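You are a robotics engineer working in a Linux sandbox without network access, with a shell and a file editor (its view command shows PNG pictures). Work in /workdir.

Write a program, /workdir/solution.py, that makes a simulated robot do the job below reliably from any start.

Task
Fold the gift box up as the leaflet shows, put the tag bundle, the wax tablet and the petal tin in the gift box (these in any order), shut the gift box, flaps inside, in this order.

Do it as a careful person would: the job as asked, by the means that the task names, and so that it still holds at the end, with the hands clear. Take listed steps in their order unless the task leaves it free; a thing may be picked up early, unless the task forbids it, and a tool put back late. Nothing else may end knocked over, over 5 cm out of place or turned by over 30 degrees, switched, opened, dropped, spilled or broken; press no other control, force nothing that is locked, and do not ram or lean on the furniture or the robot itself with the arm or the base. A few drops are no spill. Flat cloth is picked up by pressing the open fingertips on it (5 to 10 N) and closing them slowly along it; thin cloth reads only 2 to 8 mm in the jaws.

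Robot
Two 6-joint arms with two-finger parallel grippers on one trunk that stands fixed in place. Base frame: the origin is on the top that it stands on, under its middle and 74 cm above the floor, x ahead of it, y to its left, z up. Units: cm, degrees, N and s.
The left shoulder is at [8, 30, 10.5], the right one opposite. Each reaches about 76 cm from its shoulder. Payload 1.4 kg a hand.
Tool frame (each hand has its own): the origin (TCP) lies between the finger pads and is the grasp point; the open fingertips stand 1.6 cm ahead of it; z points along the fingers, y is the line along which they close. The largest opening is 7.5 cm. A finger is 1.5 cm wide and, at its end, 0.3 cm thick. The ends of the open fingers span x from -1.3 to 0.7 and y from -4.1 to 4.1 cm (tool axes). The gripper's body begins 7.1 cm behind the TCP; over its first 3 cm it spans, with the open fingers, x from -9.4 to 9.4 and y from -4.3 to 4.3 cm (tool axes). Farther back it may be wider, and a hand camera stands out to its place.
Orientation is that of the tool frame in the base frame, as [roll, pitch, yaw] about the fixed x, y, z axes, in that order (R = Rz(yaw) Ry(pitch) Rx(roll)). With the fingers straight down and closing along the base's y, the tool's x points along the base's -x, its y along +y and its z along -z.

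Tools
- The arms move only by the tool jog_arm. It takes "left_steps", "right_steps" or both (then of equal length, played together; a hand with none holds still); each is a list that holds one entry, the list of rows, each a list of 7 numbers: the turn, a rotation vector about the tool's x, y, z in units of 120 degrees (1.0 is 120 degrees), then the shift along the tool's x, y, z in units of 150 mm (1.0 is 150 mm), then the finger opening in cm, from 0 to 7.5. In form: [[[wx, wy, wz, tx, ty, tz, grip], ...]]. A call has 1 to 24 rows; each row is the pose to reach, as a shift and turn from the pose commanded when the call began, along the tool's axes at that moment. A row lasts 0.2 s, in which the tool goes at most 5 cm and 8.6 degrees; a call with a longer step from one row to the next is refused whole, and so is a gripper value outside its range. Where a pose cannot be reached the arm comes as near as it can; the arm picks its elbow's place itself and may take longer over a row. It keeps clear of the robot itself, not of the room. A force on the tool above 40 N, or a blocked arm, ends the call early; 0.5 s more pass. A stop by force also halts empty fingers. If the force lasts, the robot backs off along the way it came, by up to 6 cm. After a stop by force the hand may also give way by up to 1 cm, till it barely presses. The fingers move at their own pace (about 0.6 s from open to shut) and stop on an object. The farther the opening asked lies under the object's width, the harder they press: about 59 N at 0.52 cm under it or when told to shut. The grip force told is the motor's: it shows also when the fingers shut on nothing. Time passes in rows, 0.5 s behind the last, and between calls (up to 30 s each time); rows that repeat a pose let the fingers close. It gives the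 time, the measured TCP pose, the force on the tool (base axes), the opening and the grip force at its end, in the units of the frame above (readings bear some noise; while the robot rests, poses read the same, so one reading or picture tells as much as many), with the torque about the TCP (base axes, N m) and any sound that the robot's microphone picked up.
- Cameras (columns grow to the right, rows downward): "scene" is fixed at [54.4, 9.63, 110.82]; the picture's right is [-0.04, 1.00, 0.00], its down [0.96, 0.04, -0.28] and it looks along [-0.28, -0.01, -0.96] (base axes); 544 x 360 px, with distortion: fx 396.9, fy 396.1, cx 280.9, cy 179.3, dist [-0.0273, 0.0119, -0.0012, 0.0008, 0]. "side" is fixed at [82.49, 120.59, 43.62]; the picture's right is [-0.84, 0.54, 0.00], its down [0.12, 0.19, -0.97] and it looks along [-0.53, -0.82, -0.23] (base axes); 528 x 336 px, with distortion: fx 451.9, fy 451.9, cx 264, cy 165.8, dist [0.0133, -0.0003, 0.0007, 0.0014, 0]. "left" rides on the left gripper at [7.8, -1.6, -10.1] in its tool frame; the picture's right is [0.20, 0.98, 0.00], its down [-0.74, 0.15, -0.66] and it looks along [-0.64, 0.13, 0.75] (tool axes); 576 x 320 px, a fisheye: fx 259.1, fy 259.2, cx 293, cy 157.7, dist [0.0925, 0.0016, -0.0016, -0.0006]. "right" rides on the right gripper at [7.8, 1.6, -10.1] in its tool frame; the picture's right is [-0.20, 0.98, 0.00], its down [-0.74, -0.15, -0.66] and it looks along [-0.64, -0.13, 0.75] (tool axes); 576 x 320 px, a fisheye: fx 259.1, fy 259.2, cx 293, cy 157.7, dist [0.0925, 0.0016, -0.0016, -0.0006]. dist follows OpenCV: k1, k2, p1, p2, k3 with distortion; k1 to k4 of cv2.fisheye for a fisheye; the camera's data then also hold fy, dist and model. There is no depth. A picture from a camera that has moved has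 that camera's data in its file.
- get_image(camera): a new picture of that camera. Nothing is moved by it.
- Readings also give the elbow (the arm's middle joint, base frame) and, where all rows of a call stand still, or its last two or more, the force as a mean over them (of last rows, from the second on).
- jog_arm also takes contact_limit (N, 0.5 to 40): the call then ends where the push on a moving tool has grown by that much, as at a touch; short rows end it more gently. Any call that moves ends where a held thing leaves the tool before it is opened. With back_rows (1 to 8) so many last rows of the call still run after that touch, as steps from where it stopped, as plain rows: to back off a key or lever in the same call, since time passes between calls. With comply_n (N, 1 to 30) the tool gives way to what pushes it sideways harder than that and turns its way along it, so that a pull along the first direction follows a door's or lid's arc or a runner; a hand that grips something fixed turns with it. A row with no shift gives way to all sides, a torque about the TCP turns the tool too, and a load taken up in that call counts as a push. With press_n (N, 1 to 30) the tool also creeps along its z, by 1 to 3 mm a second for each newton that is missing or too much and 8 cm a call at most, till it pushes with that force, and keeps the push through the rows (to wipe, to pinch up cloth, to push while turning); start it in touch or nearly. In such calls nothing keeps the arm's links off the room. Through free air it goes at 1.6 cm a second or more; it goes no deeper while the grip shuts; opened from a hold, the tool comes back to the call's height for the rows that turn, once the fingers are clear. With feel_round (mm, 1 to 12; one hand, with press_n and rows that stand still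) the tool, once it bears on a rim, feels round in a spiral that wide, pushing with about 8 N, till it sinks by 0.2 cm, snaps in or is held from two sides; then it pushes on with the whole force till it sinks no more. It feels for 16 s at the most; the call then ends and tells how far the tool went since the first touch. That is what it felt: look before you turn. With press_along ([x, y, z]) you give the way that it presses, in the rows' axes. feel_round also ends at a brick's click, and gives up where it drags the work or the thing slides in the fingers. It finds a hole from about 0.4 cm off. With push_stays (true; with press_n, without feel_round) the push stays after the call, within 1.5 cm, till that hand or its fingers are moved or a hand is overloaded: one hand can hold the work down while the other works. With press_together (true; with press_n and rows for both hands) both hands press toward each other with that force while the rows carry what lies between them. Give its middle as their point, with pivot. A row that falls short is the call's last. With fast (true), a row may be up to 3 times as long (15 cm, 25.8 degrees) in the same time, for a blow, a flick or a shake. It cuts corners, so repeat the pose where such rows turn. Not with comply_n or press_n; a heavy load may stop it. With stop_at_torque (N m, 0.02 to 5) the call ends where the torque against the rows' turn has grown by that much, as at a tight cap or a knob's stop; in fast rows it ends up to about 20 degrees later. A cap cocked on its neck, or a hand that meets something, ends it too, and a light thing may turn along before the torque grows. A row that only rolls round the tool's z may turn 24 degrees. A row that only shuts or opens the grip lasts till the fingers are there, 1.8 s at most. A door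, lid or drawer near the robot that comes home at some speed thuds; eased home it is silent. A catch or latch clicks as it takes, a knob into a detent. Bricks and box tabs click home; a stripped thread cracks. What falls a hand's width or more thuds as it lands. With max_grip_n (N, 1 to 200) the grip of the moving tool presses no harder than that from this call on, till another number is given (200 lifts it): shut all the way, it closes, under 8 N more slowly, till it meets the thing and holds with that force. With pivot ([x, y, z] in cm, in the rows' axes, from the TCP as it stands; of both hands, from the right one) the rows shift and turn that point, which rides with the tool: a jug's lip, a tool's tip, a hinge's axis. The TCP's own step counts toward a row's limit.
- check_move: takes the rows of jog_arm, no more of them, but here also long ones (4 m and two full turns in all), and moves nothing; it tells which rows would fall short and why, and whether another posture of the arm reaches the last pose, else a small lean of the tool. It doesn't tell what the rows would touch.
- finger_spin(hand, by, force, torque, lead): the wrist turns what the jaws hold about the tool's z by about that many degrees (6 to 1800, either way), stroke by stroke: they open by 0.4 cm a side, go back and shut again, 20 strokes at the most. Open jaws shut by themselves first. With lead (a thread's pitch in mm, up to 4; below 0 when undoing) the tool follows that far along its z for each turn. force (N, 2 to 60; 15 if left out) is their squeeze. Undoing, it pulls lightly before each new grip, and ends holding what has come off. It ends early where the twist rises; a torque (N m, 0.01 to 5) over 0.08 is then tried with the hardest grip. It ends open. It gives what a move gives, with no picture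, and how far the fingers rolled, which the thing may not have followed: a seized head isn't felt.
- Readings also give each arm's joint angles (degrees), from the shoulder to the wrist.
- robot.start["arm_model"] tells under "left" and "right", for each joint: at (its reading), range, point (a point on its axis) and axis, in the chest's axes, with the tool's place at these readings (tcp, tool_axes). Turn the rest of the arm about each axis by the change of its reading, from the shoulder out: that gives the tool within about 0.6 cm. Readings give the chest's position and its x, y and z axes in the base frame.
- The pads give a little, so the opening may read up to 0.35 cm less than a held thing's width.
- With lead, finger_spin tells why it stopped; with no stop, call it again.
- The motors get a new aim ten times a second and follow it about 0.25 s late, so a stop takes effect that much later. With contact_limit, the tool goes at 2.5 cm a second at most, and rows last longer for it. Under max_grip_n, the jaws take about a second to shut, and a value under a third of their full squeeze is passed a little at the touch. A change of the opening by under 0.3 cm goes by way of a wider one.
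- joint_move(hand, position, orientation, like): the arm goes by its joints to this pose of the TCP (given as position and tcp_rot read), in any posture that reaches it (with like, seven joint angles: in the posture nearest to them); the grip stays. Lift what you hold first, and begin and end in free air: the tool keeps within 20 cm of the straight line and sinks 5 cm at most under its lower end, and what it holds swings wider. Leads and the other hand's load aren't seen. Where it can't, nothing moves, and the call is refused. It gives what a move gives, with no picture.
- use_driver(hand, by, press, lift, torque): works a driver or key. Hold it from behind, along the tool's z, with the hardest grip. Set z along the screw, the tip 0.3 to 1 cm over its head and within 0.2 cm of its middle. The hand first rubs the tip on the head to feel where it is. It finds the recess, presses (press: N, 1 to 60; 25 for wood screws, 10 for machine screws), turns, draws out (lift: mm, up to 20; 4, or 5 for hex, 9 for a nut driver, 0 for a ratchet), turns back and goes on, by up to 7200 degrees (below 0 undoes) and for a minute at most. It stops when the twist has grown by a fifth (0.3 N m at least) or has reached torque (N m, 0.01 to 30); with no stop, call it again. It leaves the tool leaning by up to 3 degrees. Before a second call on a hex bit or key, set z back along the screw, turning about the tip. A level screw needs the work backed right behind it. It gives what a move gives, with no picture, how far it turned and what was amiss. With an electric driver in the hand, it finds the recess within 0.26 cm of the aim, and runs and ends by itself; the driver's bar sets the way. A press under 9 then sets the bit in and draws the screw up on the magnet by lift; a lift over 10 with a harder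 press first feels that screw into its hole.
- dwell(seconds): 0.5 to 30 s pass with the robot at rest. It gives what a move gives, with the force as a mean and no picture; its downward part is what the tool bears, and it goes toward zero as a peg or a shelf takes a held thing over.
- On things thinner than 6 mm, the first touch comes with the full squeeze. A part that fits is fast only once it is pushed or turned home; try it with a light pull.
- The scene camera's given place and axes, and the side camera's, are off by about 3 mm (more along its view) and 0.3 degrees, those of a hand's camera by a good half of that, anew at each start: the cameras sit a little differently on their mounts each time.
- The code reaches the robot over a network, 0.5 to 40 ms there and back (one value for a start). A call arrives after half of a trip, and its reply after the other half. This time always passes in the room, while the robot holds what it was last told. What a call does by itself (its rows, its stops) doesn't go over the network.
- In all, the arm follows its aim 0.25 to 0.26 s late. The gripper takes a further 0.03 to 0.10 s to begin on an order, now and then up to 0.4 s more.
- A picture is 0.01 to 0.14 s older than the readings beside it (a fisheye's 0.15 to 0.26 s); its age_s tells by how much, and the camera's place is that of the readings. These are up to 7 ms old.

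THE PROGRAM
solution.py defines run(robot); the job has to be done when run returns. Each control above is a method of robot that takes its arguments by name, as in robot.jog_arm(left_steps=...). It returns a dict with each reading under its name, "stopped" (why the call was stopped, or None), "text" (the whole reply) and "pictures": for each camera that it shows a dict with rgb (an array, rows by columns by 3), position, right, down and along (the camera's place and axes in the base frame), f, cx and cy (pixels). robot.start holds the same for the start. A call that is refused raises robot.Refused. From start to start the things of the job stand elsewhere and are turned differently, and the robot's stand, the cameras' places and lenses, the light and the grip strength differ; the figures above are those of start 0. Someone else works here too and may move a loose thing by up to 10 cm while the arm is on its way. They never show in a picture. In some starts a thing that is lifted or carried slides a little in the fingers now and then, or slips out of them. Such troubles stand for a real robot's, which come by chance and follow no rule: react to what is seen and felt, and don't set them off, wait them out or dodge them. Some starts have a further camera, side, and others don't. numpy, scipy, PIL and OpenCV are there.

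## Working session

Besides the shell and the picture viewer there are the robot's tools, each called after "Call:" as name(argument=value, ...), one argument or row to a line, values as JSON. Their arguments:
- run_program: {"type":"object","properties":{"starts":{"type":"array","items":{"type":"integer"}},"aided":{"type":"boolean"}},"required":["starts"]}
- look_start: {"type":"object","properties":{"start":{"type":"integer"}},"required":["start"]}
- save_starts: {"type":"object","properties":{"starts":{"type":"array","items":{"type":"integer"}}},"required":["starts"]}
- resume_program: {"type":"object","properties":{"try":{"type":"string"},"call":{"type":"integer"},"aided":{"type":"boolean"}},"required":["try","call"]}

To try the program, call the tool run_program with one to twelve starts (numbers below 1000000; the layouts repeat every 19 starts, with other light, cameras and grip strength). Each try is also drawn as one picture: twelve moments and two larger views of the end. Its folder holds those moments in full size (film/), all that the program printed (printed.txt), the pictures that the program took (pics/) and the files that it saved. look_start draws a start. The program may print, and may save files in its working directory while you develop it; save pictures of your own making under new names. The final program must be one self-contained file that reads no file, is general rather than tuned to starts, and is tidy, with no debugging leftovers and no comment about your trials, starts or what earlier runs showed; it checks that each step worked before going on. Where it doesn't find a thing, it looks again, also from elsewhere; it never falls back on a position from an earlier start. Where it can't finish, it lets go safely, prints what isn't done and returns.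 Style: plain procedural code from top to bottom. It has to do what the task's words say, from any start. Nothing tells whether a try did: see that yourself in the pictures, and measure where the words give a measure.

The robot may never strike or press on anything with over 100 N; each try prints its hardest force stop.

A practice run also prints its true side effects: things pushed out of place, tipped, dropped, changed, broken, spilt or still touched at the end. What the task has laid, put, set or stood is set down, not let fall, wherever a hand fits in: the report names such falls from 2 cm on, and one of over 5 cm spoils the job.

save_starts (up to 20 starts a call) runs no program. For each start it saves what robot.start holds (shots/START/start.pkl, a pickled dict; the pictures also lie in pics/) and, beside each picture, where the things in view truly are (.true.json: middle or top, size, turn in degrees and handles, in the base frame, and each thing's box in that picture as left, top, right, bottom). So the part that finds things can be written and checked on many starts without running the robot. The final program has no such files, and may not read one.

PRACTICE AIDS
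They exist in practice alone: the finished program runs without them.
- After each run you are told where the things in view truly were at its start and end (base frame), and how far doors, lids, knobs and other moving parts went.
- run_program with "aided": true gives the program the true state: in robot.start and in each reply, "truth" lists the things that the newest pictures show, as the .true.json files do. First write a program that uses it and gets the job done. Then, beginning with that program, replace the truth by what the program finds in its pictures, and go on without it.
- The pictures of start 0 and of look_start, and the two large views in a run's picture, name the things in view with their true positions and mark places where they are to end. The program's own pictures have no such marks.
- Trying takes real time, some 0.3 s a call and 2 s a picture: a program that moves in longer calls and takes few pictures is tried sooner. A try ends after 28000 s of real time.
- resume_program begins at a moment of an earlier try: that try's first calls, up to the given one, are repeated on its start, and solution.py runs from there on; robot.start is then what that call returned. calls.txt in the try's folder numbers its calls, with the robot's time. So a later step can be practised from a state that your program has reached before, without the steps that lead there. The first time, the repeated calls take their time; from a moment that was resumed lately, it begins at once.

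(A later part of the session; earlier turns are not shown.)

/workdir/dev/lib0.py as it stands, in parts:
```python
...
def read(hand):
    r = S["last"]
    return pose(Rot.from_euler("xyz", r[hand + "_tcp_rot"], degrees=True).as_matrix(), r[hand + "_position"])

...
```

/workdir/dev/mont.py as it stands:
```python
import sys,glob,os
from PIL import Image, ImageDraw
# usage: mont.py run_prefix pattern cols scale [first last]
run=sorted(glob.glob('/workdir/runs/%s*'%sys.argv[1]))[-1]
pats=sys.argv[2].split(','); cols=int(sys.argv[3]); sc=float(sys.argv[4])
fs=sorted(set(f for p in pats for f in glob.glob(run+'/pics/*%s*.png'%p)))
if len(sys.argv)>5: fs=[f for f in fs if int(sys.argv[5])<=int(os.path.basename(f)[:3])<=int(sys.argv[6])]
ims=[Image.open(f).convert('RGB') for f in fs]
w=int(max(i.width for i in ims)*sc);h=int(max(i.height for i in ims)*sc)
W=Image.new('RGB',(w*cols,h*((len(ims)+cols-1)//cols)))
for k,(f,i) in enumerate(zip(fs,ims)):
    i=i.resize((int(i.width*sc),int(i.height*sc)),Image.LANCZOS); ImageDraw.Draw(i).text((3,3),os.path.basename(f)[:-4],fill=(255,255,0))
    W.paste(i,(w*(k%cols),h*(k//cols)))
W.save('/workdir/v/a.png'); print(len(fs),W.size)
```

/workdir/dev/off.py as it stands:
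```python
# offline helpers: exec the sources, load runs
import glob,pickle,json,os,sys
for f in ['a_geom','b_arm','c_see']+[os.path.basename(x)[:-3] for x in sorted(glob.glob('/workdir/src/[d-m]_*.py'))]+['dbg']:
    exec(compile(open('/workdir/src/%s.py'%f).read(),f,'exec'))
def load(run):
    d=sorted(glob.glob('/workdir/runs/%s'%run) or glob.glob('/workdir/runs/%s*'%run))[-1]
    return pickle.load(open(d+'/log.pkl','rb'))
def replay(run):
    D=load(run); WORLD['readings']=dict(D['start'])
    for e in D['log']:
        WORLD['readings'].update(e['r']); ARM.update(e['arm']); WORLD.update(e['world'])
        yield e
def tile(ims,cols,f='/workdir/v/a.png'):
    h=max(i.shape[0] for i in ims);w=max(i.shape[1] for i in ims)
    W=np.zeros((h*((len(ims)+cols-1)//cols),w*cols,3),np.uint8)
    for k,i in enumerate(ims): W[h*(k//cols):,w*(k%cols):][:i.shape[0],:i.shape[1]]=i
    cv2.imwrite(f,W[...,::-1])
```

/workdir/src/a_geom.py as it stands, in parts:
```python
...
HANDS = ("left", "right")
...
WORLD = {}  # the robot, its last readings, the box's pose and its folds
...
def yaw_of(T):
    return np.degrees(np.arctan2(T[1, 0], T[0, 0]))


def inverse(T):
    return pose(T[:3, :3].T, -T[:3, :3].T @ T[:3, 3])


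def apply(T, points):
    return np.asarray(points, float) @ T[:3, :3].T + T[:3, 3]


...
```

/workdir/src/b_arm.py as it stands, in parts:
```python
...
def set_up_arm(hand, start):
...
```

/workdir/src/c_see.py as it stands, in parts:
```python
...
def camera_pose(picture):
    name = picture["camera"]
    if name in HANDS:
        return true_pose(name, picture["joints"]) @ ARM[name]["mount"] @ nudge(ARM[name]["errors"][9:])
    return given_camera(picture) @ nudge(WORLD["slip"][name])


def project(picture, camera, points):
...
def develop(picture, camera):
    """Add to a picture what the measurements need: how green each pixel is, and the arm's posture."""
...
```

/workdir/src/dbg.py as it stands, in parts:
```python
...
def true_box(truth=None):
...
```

Call:
resume_program(
  try="006_start0",
  call=28,
  aided=true,
)

```text
start 0: the program ran to its end; ended at 114 s after 48 calls; force stops 0; side effects: gift box is still touched; picture: runs/013_start0/film.png
truly, at the start (base frame, cm): gift box middle [18.3, 0.5, 0.2], turned 89.0 degrees; tag bundle middle [12.6, -19.4, 0.8], turned -97.0 degrees; gift box inside top [18.2, 0.5, 0.3], turned 89.0 degrees; wax tablet middle [27.2, -32.1, 0.8], turned 33.0 degrees; petal tin middle [31.2, 24.4, 0.9], turned -63.0 degrees; gift box right front ear middle [27.2, 11.7, 0.2], turned to -0.0 degrees (shut 90.0, open 0.0); gift box left front ear middle [26.8, -10.9, 0.2], turned to -0.0 degrees (shut 90.0, open 0.0); gift box right side middle [18.5, 11.8, 0.2], turned to 0.0 degrees (shut 90.0, open 0.0); gift box left side middle [18.1, -10.8, 0.2], turned to 0.0 degrees (shut 90.0, open 0.0); gift box inner wall middle [31.7, 0.3, 0.2], turned to 0.0 degrees (shut 90.0, open 0.0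); gift box wall top middle [29.2, 0.3, 0.2], turned to -0.0 degrees (shut 90.0, open 0.0); gift box front wall middle [26.8, 0.4, 0.2], turned to -0.0 degrees (shut 90.0, open 0.0); gift box right back ear middle [10.2, 12.0, 0.2], turned to 0.0 degrees (shut 90.0, open 0.0); gift box left back ear middle [9.8, -10.6, 0.2], turned to 0.0 degrees (shut 90.0, open 0.0); gift box back wall middle [9.9, 0.7, 0.2], turned to -0.0 degrees (shut 90.0, open 0.0); gift box right lid wing middle [1.9, 11.1, 0.2], turned to 0.0 degrees (shut 90.0, open 0.0)
truly, at the end (base frame, cm): gift box middle [18.4, 0.6, 0.2], turned 89.0 degrees; tag bundle middle [12.6, -19.4, 0.8], turned -97.0 degrees; gift box inside top [18.2, 0.7, 0.3], turned 89.0 degrees; wax tablet middle [27.2, -32.1, 0.8], turned 33.0 degrees; petal tin middle [31.2, 24.4, 0.9], turned -63.0 degrees; gift box right front ear middle [27.2, 11.8, 0.2], turned to 0.9 degrees (shut 90.0, open 0.0); gift box left side middle [18.2, -10.7, 0.2], turned to 0.1 degrees (shut 90.0, open 0.0); gift box front wall middle [26.8, 0.5, 0.2], turned to 0.0 degrees (shut 90.0, open 0.0); gift box right side middle [18.6, 12.0, 0.2], turned to 1.3 degrees (shut 90.0, open 0.0); gift box left front ear middle [26.8, -10.8, 0.2], turned to 0.0 degrees (shut 90.0, open 0.0); gift box back wall middle [10.0, 0.8, 0.2], turned to 0.1 degrees (shut 90.0, open 0.0); gift box wall top middle [29.3, 0.5, 0.2], turned to -0.0 degrees (shut 90.0, open 0.0); gift box left back ear middle [9.8, -10.5, 0.2], turned to 0.1 degrees (shut 90.0, open 0.0); gift box inner wall middle [31.8, 0.4, 0.2], turned to -0.0 degrees (shut 90.0, open 0.0); gift box right back ear middle [10.2, 12.1, 0.2], turned to 0.0 degrees (shut 90.0, open 0.0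); gift box lid middle [2.1, 0.9, 0.2], turned to -0.0 degrees (shut 90.0, open 0.0)
truly, parts that move: gift box right front ear turns from 90 (shut) to 0 (open) degrees: -0 at the start, -0 to 3.6 on the way, 0.9 at the end; gift box left front ear turns from 90 (shut) to 0 (open) degrees: -0 at the start, -0 to -0 on the way, 0 at the end; gift box right side turns from 90 (shut) to 0 (open) degrees: 0 at the start, 0 to 5.7 on the way, 1.3 at the end; gift box left side turns from 90 (shut) to 0 (open) degrees: 0 at the start, 0 to 0.1 on the way, 0.1 at the end; gift box inner wall turns from 90 (shut) to 0 (open) degrees: 0 at the start, 0 to 0 on the way, -0 at the end; gift box wall top turns from 90 (shut) to 0 (open) degrees: -0 at the start, -0 to -0 on the way, -0 at the end; gift box front wall turns from 90 (shut) to 0 (open) degrees: -0 at the start, -0 to -0 on the way, 0 at the end; gift box right back ear turns from 90 (shut) to 0 (open) degrees: 0 at the start, 0 to 0 on the way, 0 at the end
-0.6 -0.9) F(3 3 21)
--- el 85 [ 0.05 14.19  0.04]
[36] slide [-0.28 13.52  0.05]: box(-0.3 0.1 -0.1) | l tip(-0.0 9.7 0.3) d(-0.3 0.2 -0.0) F(-3 8 0)
[37] push [-0.38 12.99  0.09]: box(-0.3 0.1 -0.1) | l tip(-0.1 9.1 0.4) d(-0.4 -0.3 0.1) F(-0 8 -1)
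[39] z0.2 [-0.31 13.06  0.25]: box(-0.3 0.1 -0.1) S+=2 | l tip(-0.0 9.2 0.6) d(-0.3 -0.2 0.0) F(-2 6 -5)
[40] z0.4 [-0.28 13.05  0.32]: box(-0.3 0.1 -0.1) | l tip(-0.0 9.2 0.7) d(-0.3 -0.2 -0.1) F(-4 6 -4)
[41] z0.7 [-0.32 13.05  0.39]: box(-0.2 0.1 -0.1) S+=4 | l tip(-0.1 9.2 0.7) d(-0.3 -0.2 -0.3) F(-2 5 -6)
[43] off: box(-0.2 0.1 -0.1) S+=0 | l tip(0.3 10.5 2.4) d(0.0 -0.1 0.1) F(-1 -2 -2)
--- el 70 [ 0.06 14.11  0.06]
[47] slide [-0.04 13.55  0.19]: box(-0.2 0.1 -0.1) | l tip(0.2 9.9 1.4) d(-0.1 0.3 0.1) F(-3 4 -1)
[48] push [-0.04 13.21  0.21]: box(-0.2 0.1 -0.1) | l tip(0.2 9.6 1.5) d(-0.1 -0.1 0.1) F(-0 8 8)
[50] z0.2 [-0.01 13.23  0.29]: box(-0.2 0.1 -0.1) S+=2 | l tip(0.2 9.6 1.6) d(-0.0 -0.0 0.0) F(2 3 -1)
[51] z0.4 [ 0.   13.21  0.43]: box(-0.2 0.1 -0.1) S+=3 | l tip(0.2 9.6 1.7) d(-0.0 -0.1 -0.0) F(-3 5 -5)
[52] z0.7 [ 0.01 13.17  0.61]: box(-0.2 0.1 -0.1) S+=6 | l tip(0.2 9.5 1.9) d(-0.0 -0.1 -0.2) F(-2 5 -6)
[54] off: box(-0.2 0.1 -0.3) S+=1 | l tip(-0.0 10.5 3.5) d(-0.2 -0.3 0.1) F(-1 -1 -3)
--- el 55 [ 0.07 14.16  0.14]
[58] slide [ 0.22 13.34  0.21]: box(-0.2 0.1 -0.3) | l tip(0.4 10.1 2.3) d(0.2 0.0 0.0) F(-0 7 4)
[59] push [ 0.13 13.29  0.24]: box(-0.2 0.1 -0.3) | l tip(0.3 10.1 2.4) d(0.1 0.0 0.1) F(4 6 4)
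[61] z0.2 [ 0.1  13.31  0.26]: box(-0.2 0.1 -0.3) | l tip(0.3 10.1 2.4) d(0.1 0.0 -0.1) F(1 5 -3)
[62] z0.4 [ 0.08 13.26  0.37]: box(-0.2 0.1 -0.3) S+=2 | l tip(0.2 10.1 2.5) d(0.0 -0.0 -0.2) F(0 6 -5)
[63] z0.7 [ 0.59 11.62  1.97]: box(-0.2 0.1 -0.3) S+=1 | l tip(0.7 8.6 4.4) d(0.5 -1.4 1.4) F(-0 1 -3)
[65] off: box(-0.2 0.1 -0.3) | l tip(0.0 11.0 4.5) d(-0.1 -0.3 0.2) F(-1 -1 -4)
--- el 70 [ 8.52 14.22  0.01]
[69] slide [ 8.5  13.21  0.09]: box(-0.2 0.1 -0.3) | l tip(8.7 9.6 1.4) d(-0.0 -0.1 0.1) F(-6 7 3)
[70] push [ 8.45 12.98  0.09]: box(-0.2 0.1 -0.3) | l tip(8.6 9.4 1.4) d(-0.1 -0.3 0.1) F(-5 10 1)
[72] z0.2 [ 8.48 13.    0.08]: box(-0.2 0.1 -0.5) | l tip(8.6 9.5 1.4) d(-0.1 -0.3 -0.1) F(-0 3 -4)
[73] z0.4 [ 8.51 12.97  0.35]: box(-0.2 0.1 -0.5) FE+=4 | l tip(8.6 9.4 1.7) d(-0.0 -0.3 -0.0) F(-2 5 -5)
[74] z0.7 [ 9.22 11.21  1.4 ]: box(-0.2 0.1 -0.5) FE+=1 | l tip(9.3 7.8 3.0) d(0.6 -1.9 1.0) F(-1 1 -3)
[76] off: box(-0.2 0.1 -0.5) | l tip(8.5 10.7 3.3) d(-0.2 -0.3 0.0) F(-1 -2 -4)
```

```bash
cd /workdir && cut -c1-170 $(ls -d runs/* | tail -1)/printed.txt
```

```text
[32] hold: box(-0.3 0.1 -0.1) | r tip(0.6 -4.8 -0.5) d(-0.7 -0.6 -0.9) F(3 3 21)
--- el 85 [ 0.05 14.19  0.04]
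[36] slide [-0.28 13.52  0.05]: box(-0.3 0.1 -0.1) | l tip(-0.0 9.7 0.3) d(-0.3 0.2 -0.0) F(-3 8 0)
[37] push [-0.38 12.99  0.09]: box(-0.3 0.1 -0.1) | l tip(-0.1 9.1 0.4) d(-0.4 -0.3 0.1) F(-0 8 -1)
[39] z0.2 [-0.31 13.06  0.25]: box(-0.3 0.1 -0.1) S+=2 | l tip(-0.0 9.2 0.6) d(-0.3 -0.2 0.0) F(-2 6 -5)
[40] z0.4 [-0.28 13.05  0.32]: box(-0.3 0.1 -0.1) | l tip(-0.0 9.2 0.7) d(-0.3 -0.2 -0.1) F(-4 6 -4)
[41] z0.7 [-0.32 13.05  0.39]: box(-0.2 0.1 -0.1) S+=4 | l tip(-0.1 9.2 0.7) d(-0.3 -0.2 -0.3) F(-2 5 -6)
[43] off: box(-0.2 0.1 -0.1) S+=0 | l tip(0.3 10.5 2.4) d(0.0 -0.1 0.1) F(-1 -2 -2)
--- el 70 [ 0.06 14.11  0.06]
[47] slide [-0.04 13.55  0.19]: box(-0.2 0.1 -0.1) | l tip(0.2 9.9 1.4) d(-0.1 0.3 0.1) F(-3 4 -1)
[48] push [-0.04 13.21  0.21]: box(-0.2 0.1 -0.1) | l tip(0.2 9.6 1.5) d(-0.1 -0.1 0.1) F(-0 8 8)
[50] z0.2 [-0.01 13.23  0.29]: box(-0.2 0.1 -0.1) S+=2 | l tip(0.2 9.6 1.6) d(-0.0 -0.0 0.0) F(2 3 -1)
[51] z0.4 [ 0.   13.21  0.43]: box(-0.2 0.1 -0.1) S+=3 | l tip(0.2 9.6 1.7) d(-0.0 -0.1 -0.0) F(-3 5 -5)
[52] z0.7 [ 0.01 13.17  0.61]: box(-0.2 0.1 -0.1) S+=6 | l tip(0.2 9.5 1.9) d(-0.0 -0.1 -0.2) F(-2 5 -6)
[54] off: box(-0.2 0.1 -0.3) S+=1 | l tip(-0.0 10.5 3.5) d(-0.2 -0.3 0.1) F(-1 -1 -3)
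--- el 55 [ 0.07 14.16  0.14]
[58] slide [ 0.22 13.34  0.21]: box(-0.2 0.1 -0.3) | l tip(0.4 10.1 2.3) d(0.2 0.0 0.0) F(-0 7 4)
[59] push [ 0.13 13.29  0.24]: box(-0.2 0.1 -0.3) | l tip(0.3 10.1 2.4) d(0.1 0.0 0.1) F(4 6 4)
[61] z0.2 [ 0.1  13.31  0.26]: box(-0.2 0.1 -0.3) | l tip(0.3 10.1 2.4) d(0.1 0.0 -0.1) F(1 5 -3)
[62] z0.4 [ 0.08 13.26  0.37]: box(-0.2 0.1 -0.3) S+=2 | l tip(0.2 10.1 2.5) d(0.0 -0.0 -0.2) F(0 6 -5)
[63] z0.7 [ 0.59 11.62  1.97]: box(-0.2 0.1 -0.3) S+=1 | l tip(0.7 8.6 4.4) d(0.5 -1.4 1.4) F(-0 1 -3)
[65] off: box(-0.2 0.1 -0.3) | l tip(0.0 11.0 4.5) d(-0.1 -0.3 0.2) F(-1 -1 -4)
--- el 70 [ 8.52 14.22  0.01]
[69] slide [ 8.5  13.21  0.09]: box(-0.2 0.1 -0.3) | l tip(8.7 9.6 1.4) d(-0.0 -0.1 0.1) F(-6 7 3)
[70] push [ 8.45 12.98  0.09]: box(-0.2 0.1 -0.3) | l tip(8.6 9.4 1.4) d(-0.1 -0.3 0.1) F(-5 10 1)
[72] z0.2 [ 8.48 13.    0.08]: box(-0.2 0.1 -0.5) | l tip(8.6 9.5 1.4) d(-0.1 -0.3 -0.1) F(-0 3 -4)
[73] z0.4 [ 8.51 12.97  0.35]: box(-0.2 0.1 -0.5) FE+=4 | l tip(8.6 9.4 1.7) d(-0.0 -0.3 -0.0) F(-2 5 -5)
[74] z0.7 [ 9.22 11.21  1.4 ]: box(-0.2 0.1 -0.5) FE+=1 | l tip(9.3 7.8 3.0) d(0.6 -1.9 1.0) F(-1 1 -3)
[76] off: box(-0.2 0.1 -0.5) | l tip(8.5 10.7 3.3) d(-0.2 -0.3 0.0) F(-1 -2 -4)
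```

```bash
cd /workdir && cat > dev/lay.py <<'E'
exec(open('/workdir/dev/off.py').read())
def layout(s):
    th={}
    for f in glob.glob('/workdir/shots/%d/pics/*.true.json'%s):
        for t in json.load(open(f))['things']: th[t['name']]=t
    return true_box(list(th.values())),th
def setup(s):
    st=pickle.load(open('/workdir/shots/%d/start.pkl'%s,'rb'))
    WORLD.update(readings=dict(st), slip={"scene": np.zeros(6), "side": np.zeros(6)}, folds={})
    for h in HANDS: set_up_arm(h,st)
    WORLD['box']=layout(s)[0]
    return st
E
python3 - <<'E'
exec(open('/workdir/dev/lay.py').read())
f=lambda v:"(%5.1f %5.1f)"%tuple(v[:2])
for s in range(19):
    WORLD['readings']={}
    B,th=layout(s); I=inverse(B)
    print("%2d"%s,f(B[:3,3]),"%4.0f"%yaw_of(B),"mast",f(apply(I,[0,0,0])),"L",f(apply(I,[6,30,0])),"R",f(apply(I,[6,-30,0])),*[n[:3]+f(apply(I,th[n]['centre'])) if n in th else '-' for n in ('tag bundle','wax tablet','petal tin')])
E
```

```text
 0 ( 18.4   0.5)   -1 mast (-18.3  -0.8) L (-12.8  29.3) R (-11.9 -30.7) tag( -5.4 -20.0) wax(  9.4 -32.5) pet( 12.5  24.1)
 1 ( 17.5  -9.6)   28 mast (-10.8  16.8) L (  8.7  40.3) R (-19.9 -12.5) tag( -6.1 -23.7) wax(-16.5 -35.7) pet(  4.6  21.3)
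 2 ( 16.8  13.4)    3 mast (-17.4 -12.6) L ( -9.9  17.1) R (-12.9 -42.8) tag(  4.5 -24.3) wax(-17.0 -22.4) pet(  2.1  27.9)
 3 ( 22.0   4.6)   68 mast (-12.5  18.7) L ( 17.6  24.3) R (-38.1   1.9) tag(-20.3 -23.9) wax( -7.9 -21.1) pet(  1.2  21.9)
 4 ( 21.1 -14.9)   -9 mast (-23.3  11.3) L (-22.2  41.8) R (-12.5 -17.4) tag( -0.2 -34.4) wax(  3.6 -16.4) pet( -7.9  18.7)
 5 ( 18.8   7.8)    2 mast (-19.1  -6.9) L (-11.8  22.8) R (-14.4 -37.2) tag(-18.8 -21.5) wax(  6.1 -20.2) pet(  6.9  20.4)
 6 ( 18.4  -9.1)   -2 mast (-18.7   8.6) L (-13.5  38.7) R (-11.9 -21.3) tag(  6.8 -27.2) wax(  0.5 -39.0) pet( -1.6  22.9)
 7 ( 20.0  -8.2)    4 mast (-19.4   9.6) L (-11.3  39.1) R (-15.6 -20.8) tag(-20.4 -38.1) wax( -4.1 -30.8) pet( -1.2  27.1)
 8 ( 13.7  -2.4)    1 mast (-13.7   2.5) L ( -7.3  32.4) R ( -8.0 -27.6) tag(  7.1 -36.7) wax( -0.9 -48.0) pet(  8.5  20.0)
 9 ( 21.6  11.9)   -2 mast (-21.2 -12.7) L (-16.3  17.5) R (-14.1 -42.4) tag(-13.5 -22.1) wax(  4.7 -43.2) pet(  1.1  21.3)
10 ( 18.2  -4.8)  -19 mast (-18.8  -1.5) L (-22.9  28.8) R ( -3.2 -27.9) tag( 11.6 -50.2) wax( -1.8 -44.9) pet( -2.9  19.6)
11 ( 20.6   9.5)   -8 mast (-19.1 -12.2) L (-17.3  18.3) R ( -9.1 -41.1) tag( -1.8 -31.1) wax(  7.1 -25.1) pet( -1.3  20.6)
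12 ( 24.0   2.7)   34 mast (-21.5  11.0) L (  0.1  32.7) R (-33.1 -17.3) tag( 10.7 -24.8) wax( -0.7 -20.4) pet(-10.3  29.0)
13 ( 15.8 -11.9)   -4 mast (-16.6  10.7) L (-12.9  41.1) R ( -8.4 -18.7) tag( -7.1 -33.7) wax(  5.6 -30.9) pet(  4.4  21.2)
14 ( 19.9  -7.8)   -8 mast (-20.8   4.8) L (-19.3  35.4) R (-10.5 -24.0) tag(  2.8 -31.8) wax( -1.4 -49.8) pet(  2.3  24.2)
15 ( 21.9  13.3)   -1 mast (-21.6 -13.8) L (-16.2  16.3) R (-14.9 -43.7) tag(  0.2 -29.9) wax( -9.0 -27.0) pet(-11.7  31.4)
16 ( 20.4 -13.6)   17 mast (-15.5  19.0) L ( -0.9  45.9) R (-18.6 -11.5) tag(-10.2 -22.0) wax( -9.7 -33.5) pet(  1.7  25.2)
17 ( 13.6 -12.8)   11 mast (-10.8  15.1) L (  0.8  43.4) R (-10.7 -15.5) tag( -0.3 -30.3) wax( -7.1 -42.3) pet(  7.8  24.0)
18 ( 19.2 -14.6)   -7 mast (-20.8  12.1) L (-18.5  42.6) R (-11.2 -16.9) tag( -1.4 -33.7) wax(  9.5 -18.7) pet(  1.1  29.8)
```

```bash
cd /workdir && python3 - <<'E'
exec(open('/workdir/dev/lay.py').read())
ims=[]
for s,y in ((17,-20),(13,-20),(1,-20),(16,-20),(15,20),(2,20)):
    st=setup(s); p=develop(st['pictures']['scene'],'scene')
    c=project(p,camera_pose(p),[8,y,0]).astype(int)
    ims.append(cv2.resize(p['rgb'][max(0,c[1]-55):c[1]+55,c[0]-65:c[0]+65],None,fx=3.5,fy=3.5,interpolation=cv2.INTER_CUBIC))
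tile(ims,3)
E
```

```text
(no output)
```

View /workdir/v/a.png

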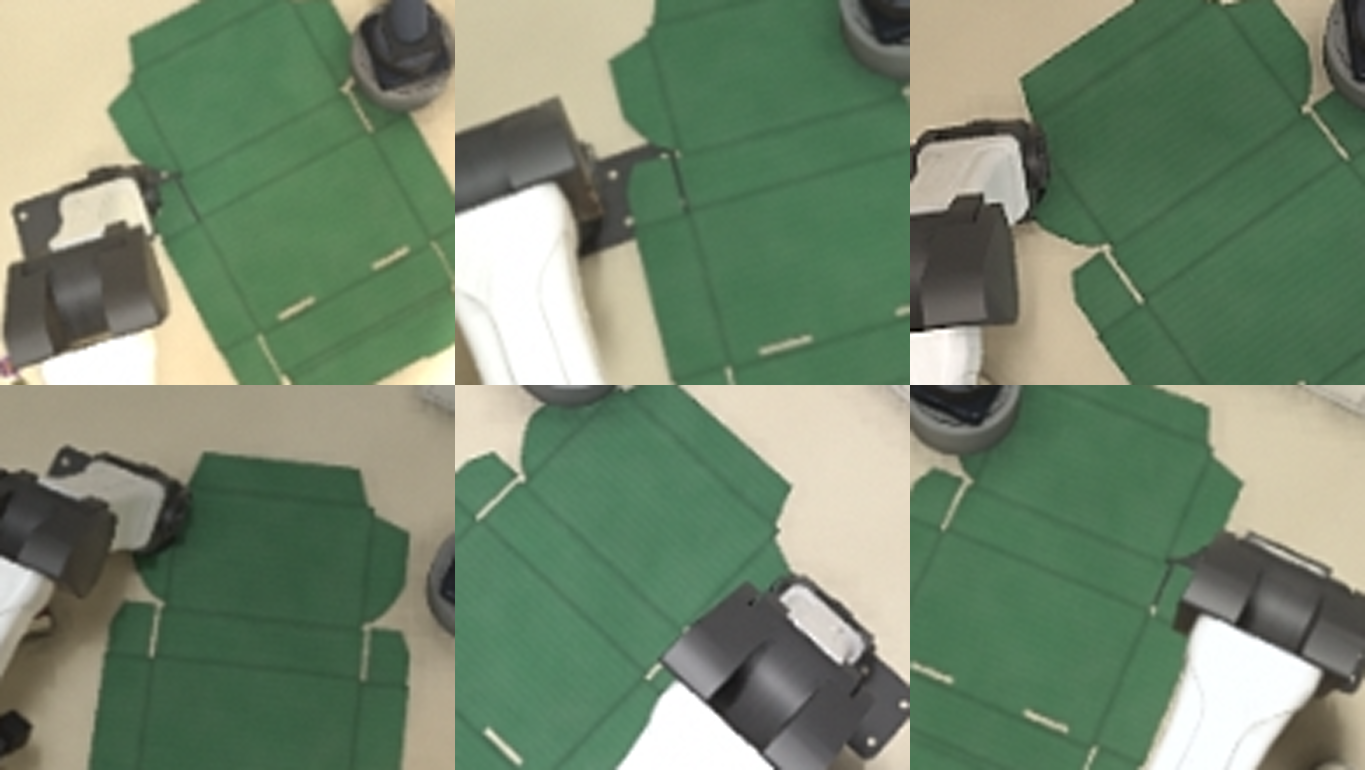

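```bash
cd /workdir && cat dev/t.py; python3 - <<'E'
import pickle
d=pickle.load(open('/workdir/shots/3/start.pkl','rb'))
print(d['arm_model']['right']); print(d['chest position'],d['chest axes'])
for s in range(19):
    d=pickle.load(open('/workdir/shots/%d/start.pkl'%s,'rb')); p=d['pictures']['scene']
    print(s,d['chest position'],d['left_position'],d['right_position'],p['position'],p['rgb'].shape[:2],round(p['f']),'side' in d['pictures'] and d['pictures']['side']['position'])
E
ls runs/010_start12 runs/013_start0/pics
```

```text
exec(open('dev/off.py').read())
for e in replay('009'): break
out=pickle.load(open('runs/009_start12/probe.pkl','rb'))
h='left'
def seg(P,a,b):
    a=np.array(a,float);b=np.array(b,float); t=np.clip((P-a)@(b-a)/((b-a)@(b-a)),0,1); return np.linalg.norm(P-a-t[:,None]*(b-a),axis=1)
def feats(T):
    q,_=solve_chain(h,T); F,p,a=chain(h,q)
    L=[('tip',[0,0,1.2],.5),('f',[-1.5,0,-2],2),('cam',[7.8,-1.6,-10.1],1.7),('heel',[-8,0,-5.5],2.2),('b0',[-1,0,-6],2.5)]+[('b',[x,y,-8],1.5) for x in (-8,-0.5) for y in (-3,3)]+[('m',[-4.4,0,z],3) for z in (-11,-14,-18)]
    P=[apply(T,l[1]) for l in L]; n=[l[0] for l in L]; r=[l[2] for l in L]
    P+=[p[4]+1.5*unit(p[4]-apply(T,[-4.4,0,-16.7])),p[3]]; n+=['w','j5']; r+=[3.5,3.7]
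    P=np.array(P); r=np.array(r)
    d1=np.minimum(seg(P,[0,0,0],[0,0,5])-3.8,seg(P,[0,0,8],[-9,0,45])-1.5)-r
    d2=np.minimum(seg(P,[6,30,0],p[1])-4,seg(P,p[1],p[2])-3)-r
    return d1.min(),n[d1.argmin()],d2.min(),n[d2.argmin()],P[2],P[0],q
bad=[];good=[]
for poses,k,why,short in out:
    if 'body' in why and k>0: bad.append(feats(poses[k]))
    if k>1: good.append(feats(poses[min(k,20)-1]))
print('good mast',np.sort([g[0] for g in good])[:20].round(1)); print('good own',np.sort([g[2] for g in good])[:20].round(1))
import collections
print('bad mast',np.percentile([b[0] for b in bad if b[0]<4],[0,10,50,75,90,100]),collections.Counter(b[1] for b in bad if b[0]<4))
print('bad own',np.percentile([b[2] for b in bad if b[2]<4],[0,10,50,75,90,100]),collections.Counter(b[3] for b in bad if b[2]<4))
u=[b for b in bad if b[0]>2.5 and b[2]>2.5]; print(len(u),len(bad))
for b in u[:30]: print('%.1f %s %.1f %s'%b[:4],'cam',b[4].round(1),'tip',b[5].round(1),b[6].round(0))
{'at': [-0.39, 24.78, 0.0, 80.17, 75.36, 89.29, 0.46], 'range': [[-148.0, 173.0], [-88.0, 118.0], [0.0, 0.0], [2.0, 175.0], [-88.0, 88.0], [2.0, 178.0], [-118.0, 118.0]], 'point': [[6.0, -30.0, -4.09], [8.0, -30.01, 0.0], [8.0, -30.01, 0.0], [19.06, -30.09, 23.97], [44.28, -30.26, 23.45], [48.19, -30.29, 16.03], [44.22, -30.22, 12.52]], 'axis': [[0.0, 0.0, 1.0], [0.0069, 1.0, 0.0], [0.0, 0.0, 0.0], [0.0069, 1.0, 0.0], [0.0069, 1.0, 0.0], [-1.0, 0.0069, 0.0054], [-0.0053, 0.0124, -0.9999]], 'slides': [False, False, False, False, False, False, False], 'tcp': [39.75, -29.99, -0.55], 'tool_axes': [[-0.9999, 0.0149, 0.0055], [0.015, 0.9998, 0.0123], [-0.0053, 0.0124, -0.9999]]}
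[-0.08, -0.06, 10.49] [[1.0, -0.0012, 0.0], [0.0012, 1.0, 0.0], [0.0, 0.0, 1.0]]
0 [0.02, -0.02, 10.49] [39.87, 29.45, 12.47] [39.87, -29.42, 12.44] [ 54.4    9.63 110.82] (360, 544) 397 [ 82.49 120.59  43.62]
1 [-0.0, 0.01, 10.5] [39.78, 29.42, 11.79] [39.75, -29.41, 12.5] [ 36.23 -15.41 110.62] (360, 544) 439 [24.52 77.5  50.35]
2 [0.0, 0.0, 10.52] [39.81, 29.4, 11.73] [39.78, -29.48, 12.51] [ 47.78  26.99 104.81] (360, 544) 389 [ 49.56 128.72  51.03]
3 [-0.08, -0.06, 10.49] [39.77, 29.36, 12.91] [39.66, -30.08, 9.94] [ 36.14  27.49 109.66] (360, 544) 477 [  6.48 130.82  62.92]
4 [0.01, -0.0, 10.5] [39.74, 29.44, 11.84] [39.73, -29.48, 12.49] [ 33.98   3.41 108.16] (360, 544) 403 [34.31 78.17 37.96]
5 [0.03, 0.01, 10.5] [39.78, 29.36, 11.75] [39.82, -29.42, 12.5] [ 34.82  -7.43 109.68] (360, 544) 296 [54.18 86.92 53.38]
6 [-0.0, -0.01, 10.52] [39.78, 29.46, 11.7] [39.78, -29.42, 12.48] [ 40.36   7.47 111.38] (360, 544) 422 [28.22 84.64 41.01]
7 [0.01, -0.01, 10.49] [39.69, 29.45, 12.63] [39.72, -29.44, 12.66] [ 28.18  11.34 105.98] (360, 544) 277 [-13.2   72.28  45.82]
8 [-0.01, -0.01, 10.51] [39.75, 29.4, 11.8] [39.75, -29.4, 12.51] [ 41.72 -32.61 108.25] (360, 544) 310 [52.86 75.32 33.99]
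9 [0.0, -0.01, 10.5] [39.7, 29.4, 11.08] [39.87, -29.44, 12.42] [ 39.2    5.13 113.2 ] (360, 544) 420 [174.93 160.71  51.97]
10 [-0.01, 0.01, 10.51] [39.75, 29.46, 11.76] [39.83, -29.4, 12.46] [ 36.12  -6.43 111.09] (360, 544) 333 [60.86 96.13 69.6 ]
11 [0.0, -0.01, 10.51] [39.72, 29.42, 11.76] [39.75, -29.42, 12.5] [ 34.2   -1.64 109.73] (360, 544) 331 [ 41.23 124.73  62.5 ]
12 [-0.08, -0.04, 10.49] [39.74, 29.43, 12.02] [39.78, -30.05, 9.78] [ 42.6   11.06 108.18] (360, 544) 348 [ 6.36 94.   43.43]
13 [-0.01, -0.01, 10.5] [39.76, 29.41, 11.71] [39.74, -29.46, 12.46] [ 50.08 -22.4  101.34] (360, 544) 422 [81.08 51.23 37.87]
14 [-0.0, 0.0, 10.52] [39.77, 29.41, 11.69] [39.83, -29.41, 12.43] [ 37.96 -27.01 113.1 ] (360, 544) 317 [-28.92 136.13  86.32]
15 [0.01, 0.02, 10.49] [39.73, 29.4, 11.72] [39.84, -29.46, 12.51] [ 35.27  28.74 104.31] (360, 544) 387 [20.58 98.69 34.  ]
16 [0.0, 0.01, 10.5] [39.73, 29.4, 11.7] [39.71, -29.38, 12.5] [ 45.41  -2.07 143.51] (360, 544) 480 [37.86 74.79 51.66]
17 [-0.03, 0.0, 10.52] [39.75, 29.37, 11.74] [39.8, -29.41, 12.49] [ 30.64 -19.29 112.37] (360, 544) 344 [107.16  69.17  57.49]
18 [-0.01, -0.0, 10.5] [39.69, 29.4, 11.8] [39.73, -29.43, 12.54] [ 36.83  -7.95 111.44] (360, 544) 360 [139.64 102.01  57.34]
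runs/010_start12:
calls.txt
film
film.png
log.pkl
pics
printed.txt
solution.py
state_cal.pkl

runs/013_start0/pics:
051_left.json
051_left.png
056_left.json
056_left.png
064_left.json
064_left.png
069_left.json
069_left.png
077_left.json
077_left.png
082_left.json
082_left.png
090_left.json
090_left.png
095_left.json
095_left.png
```

```bash
cd /workdir && python3 dev/mont.py 013 left 2 1.3 38 53
```

```text
1 (1496, 416)
```

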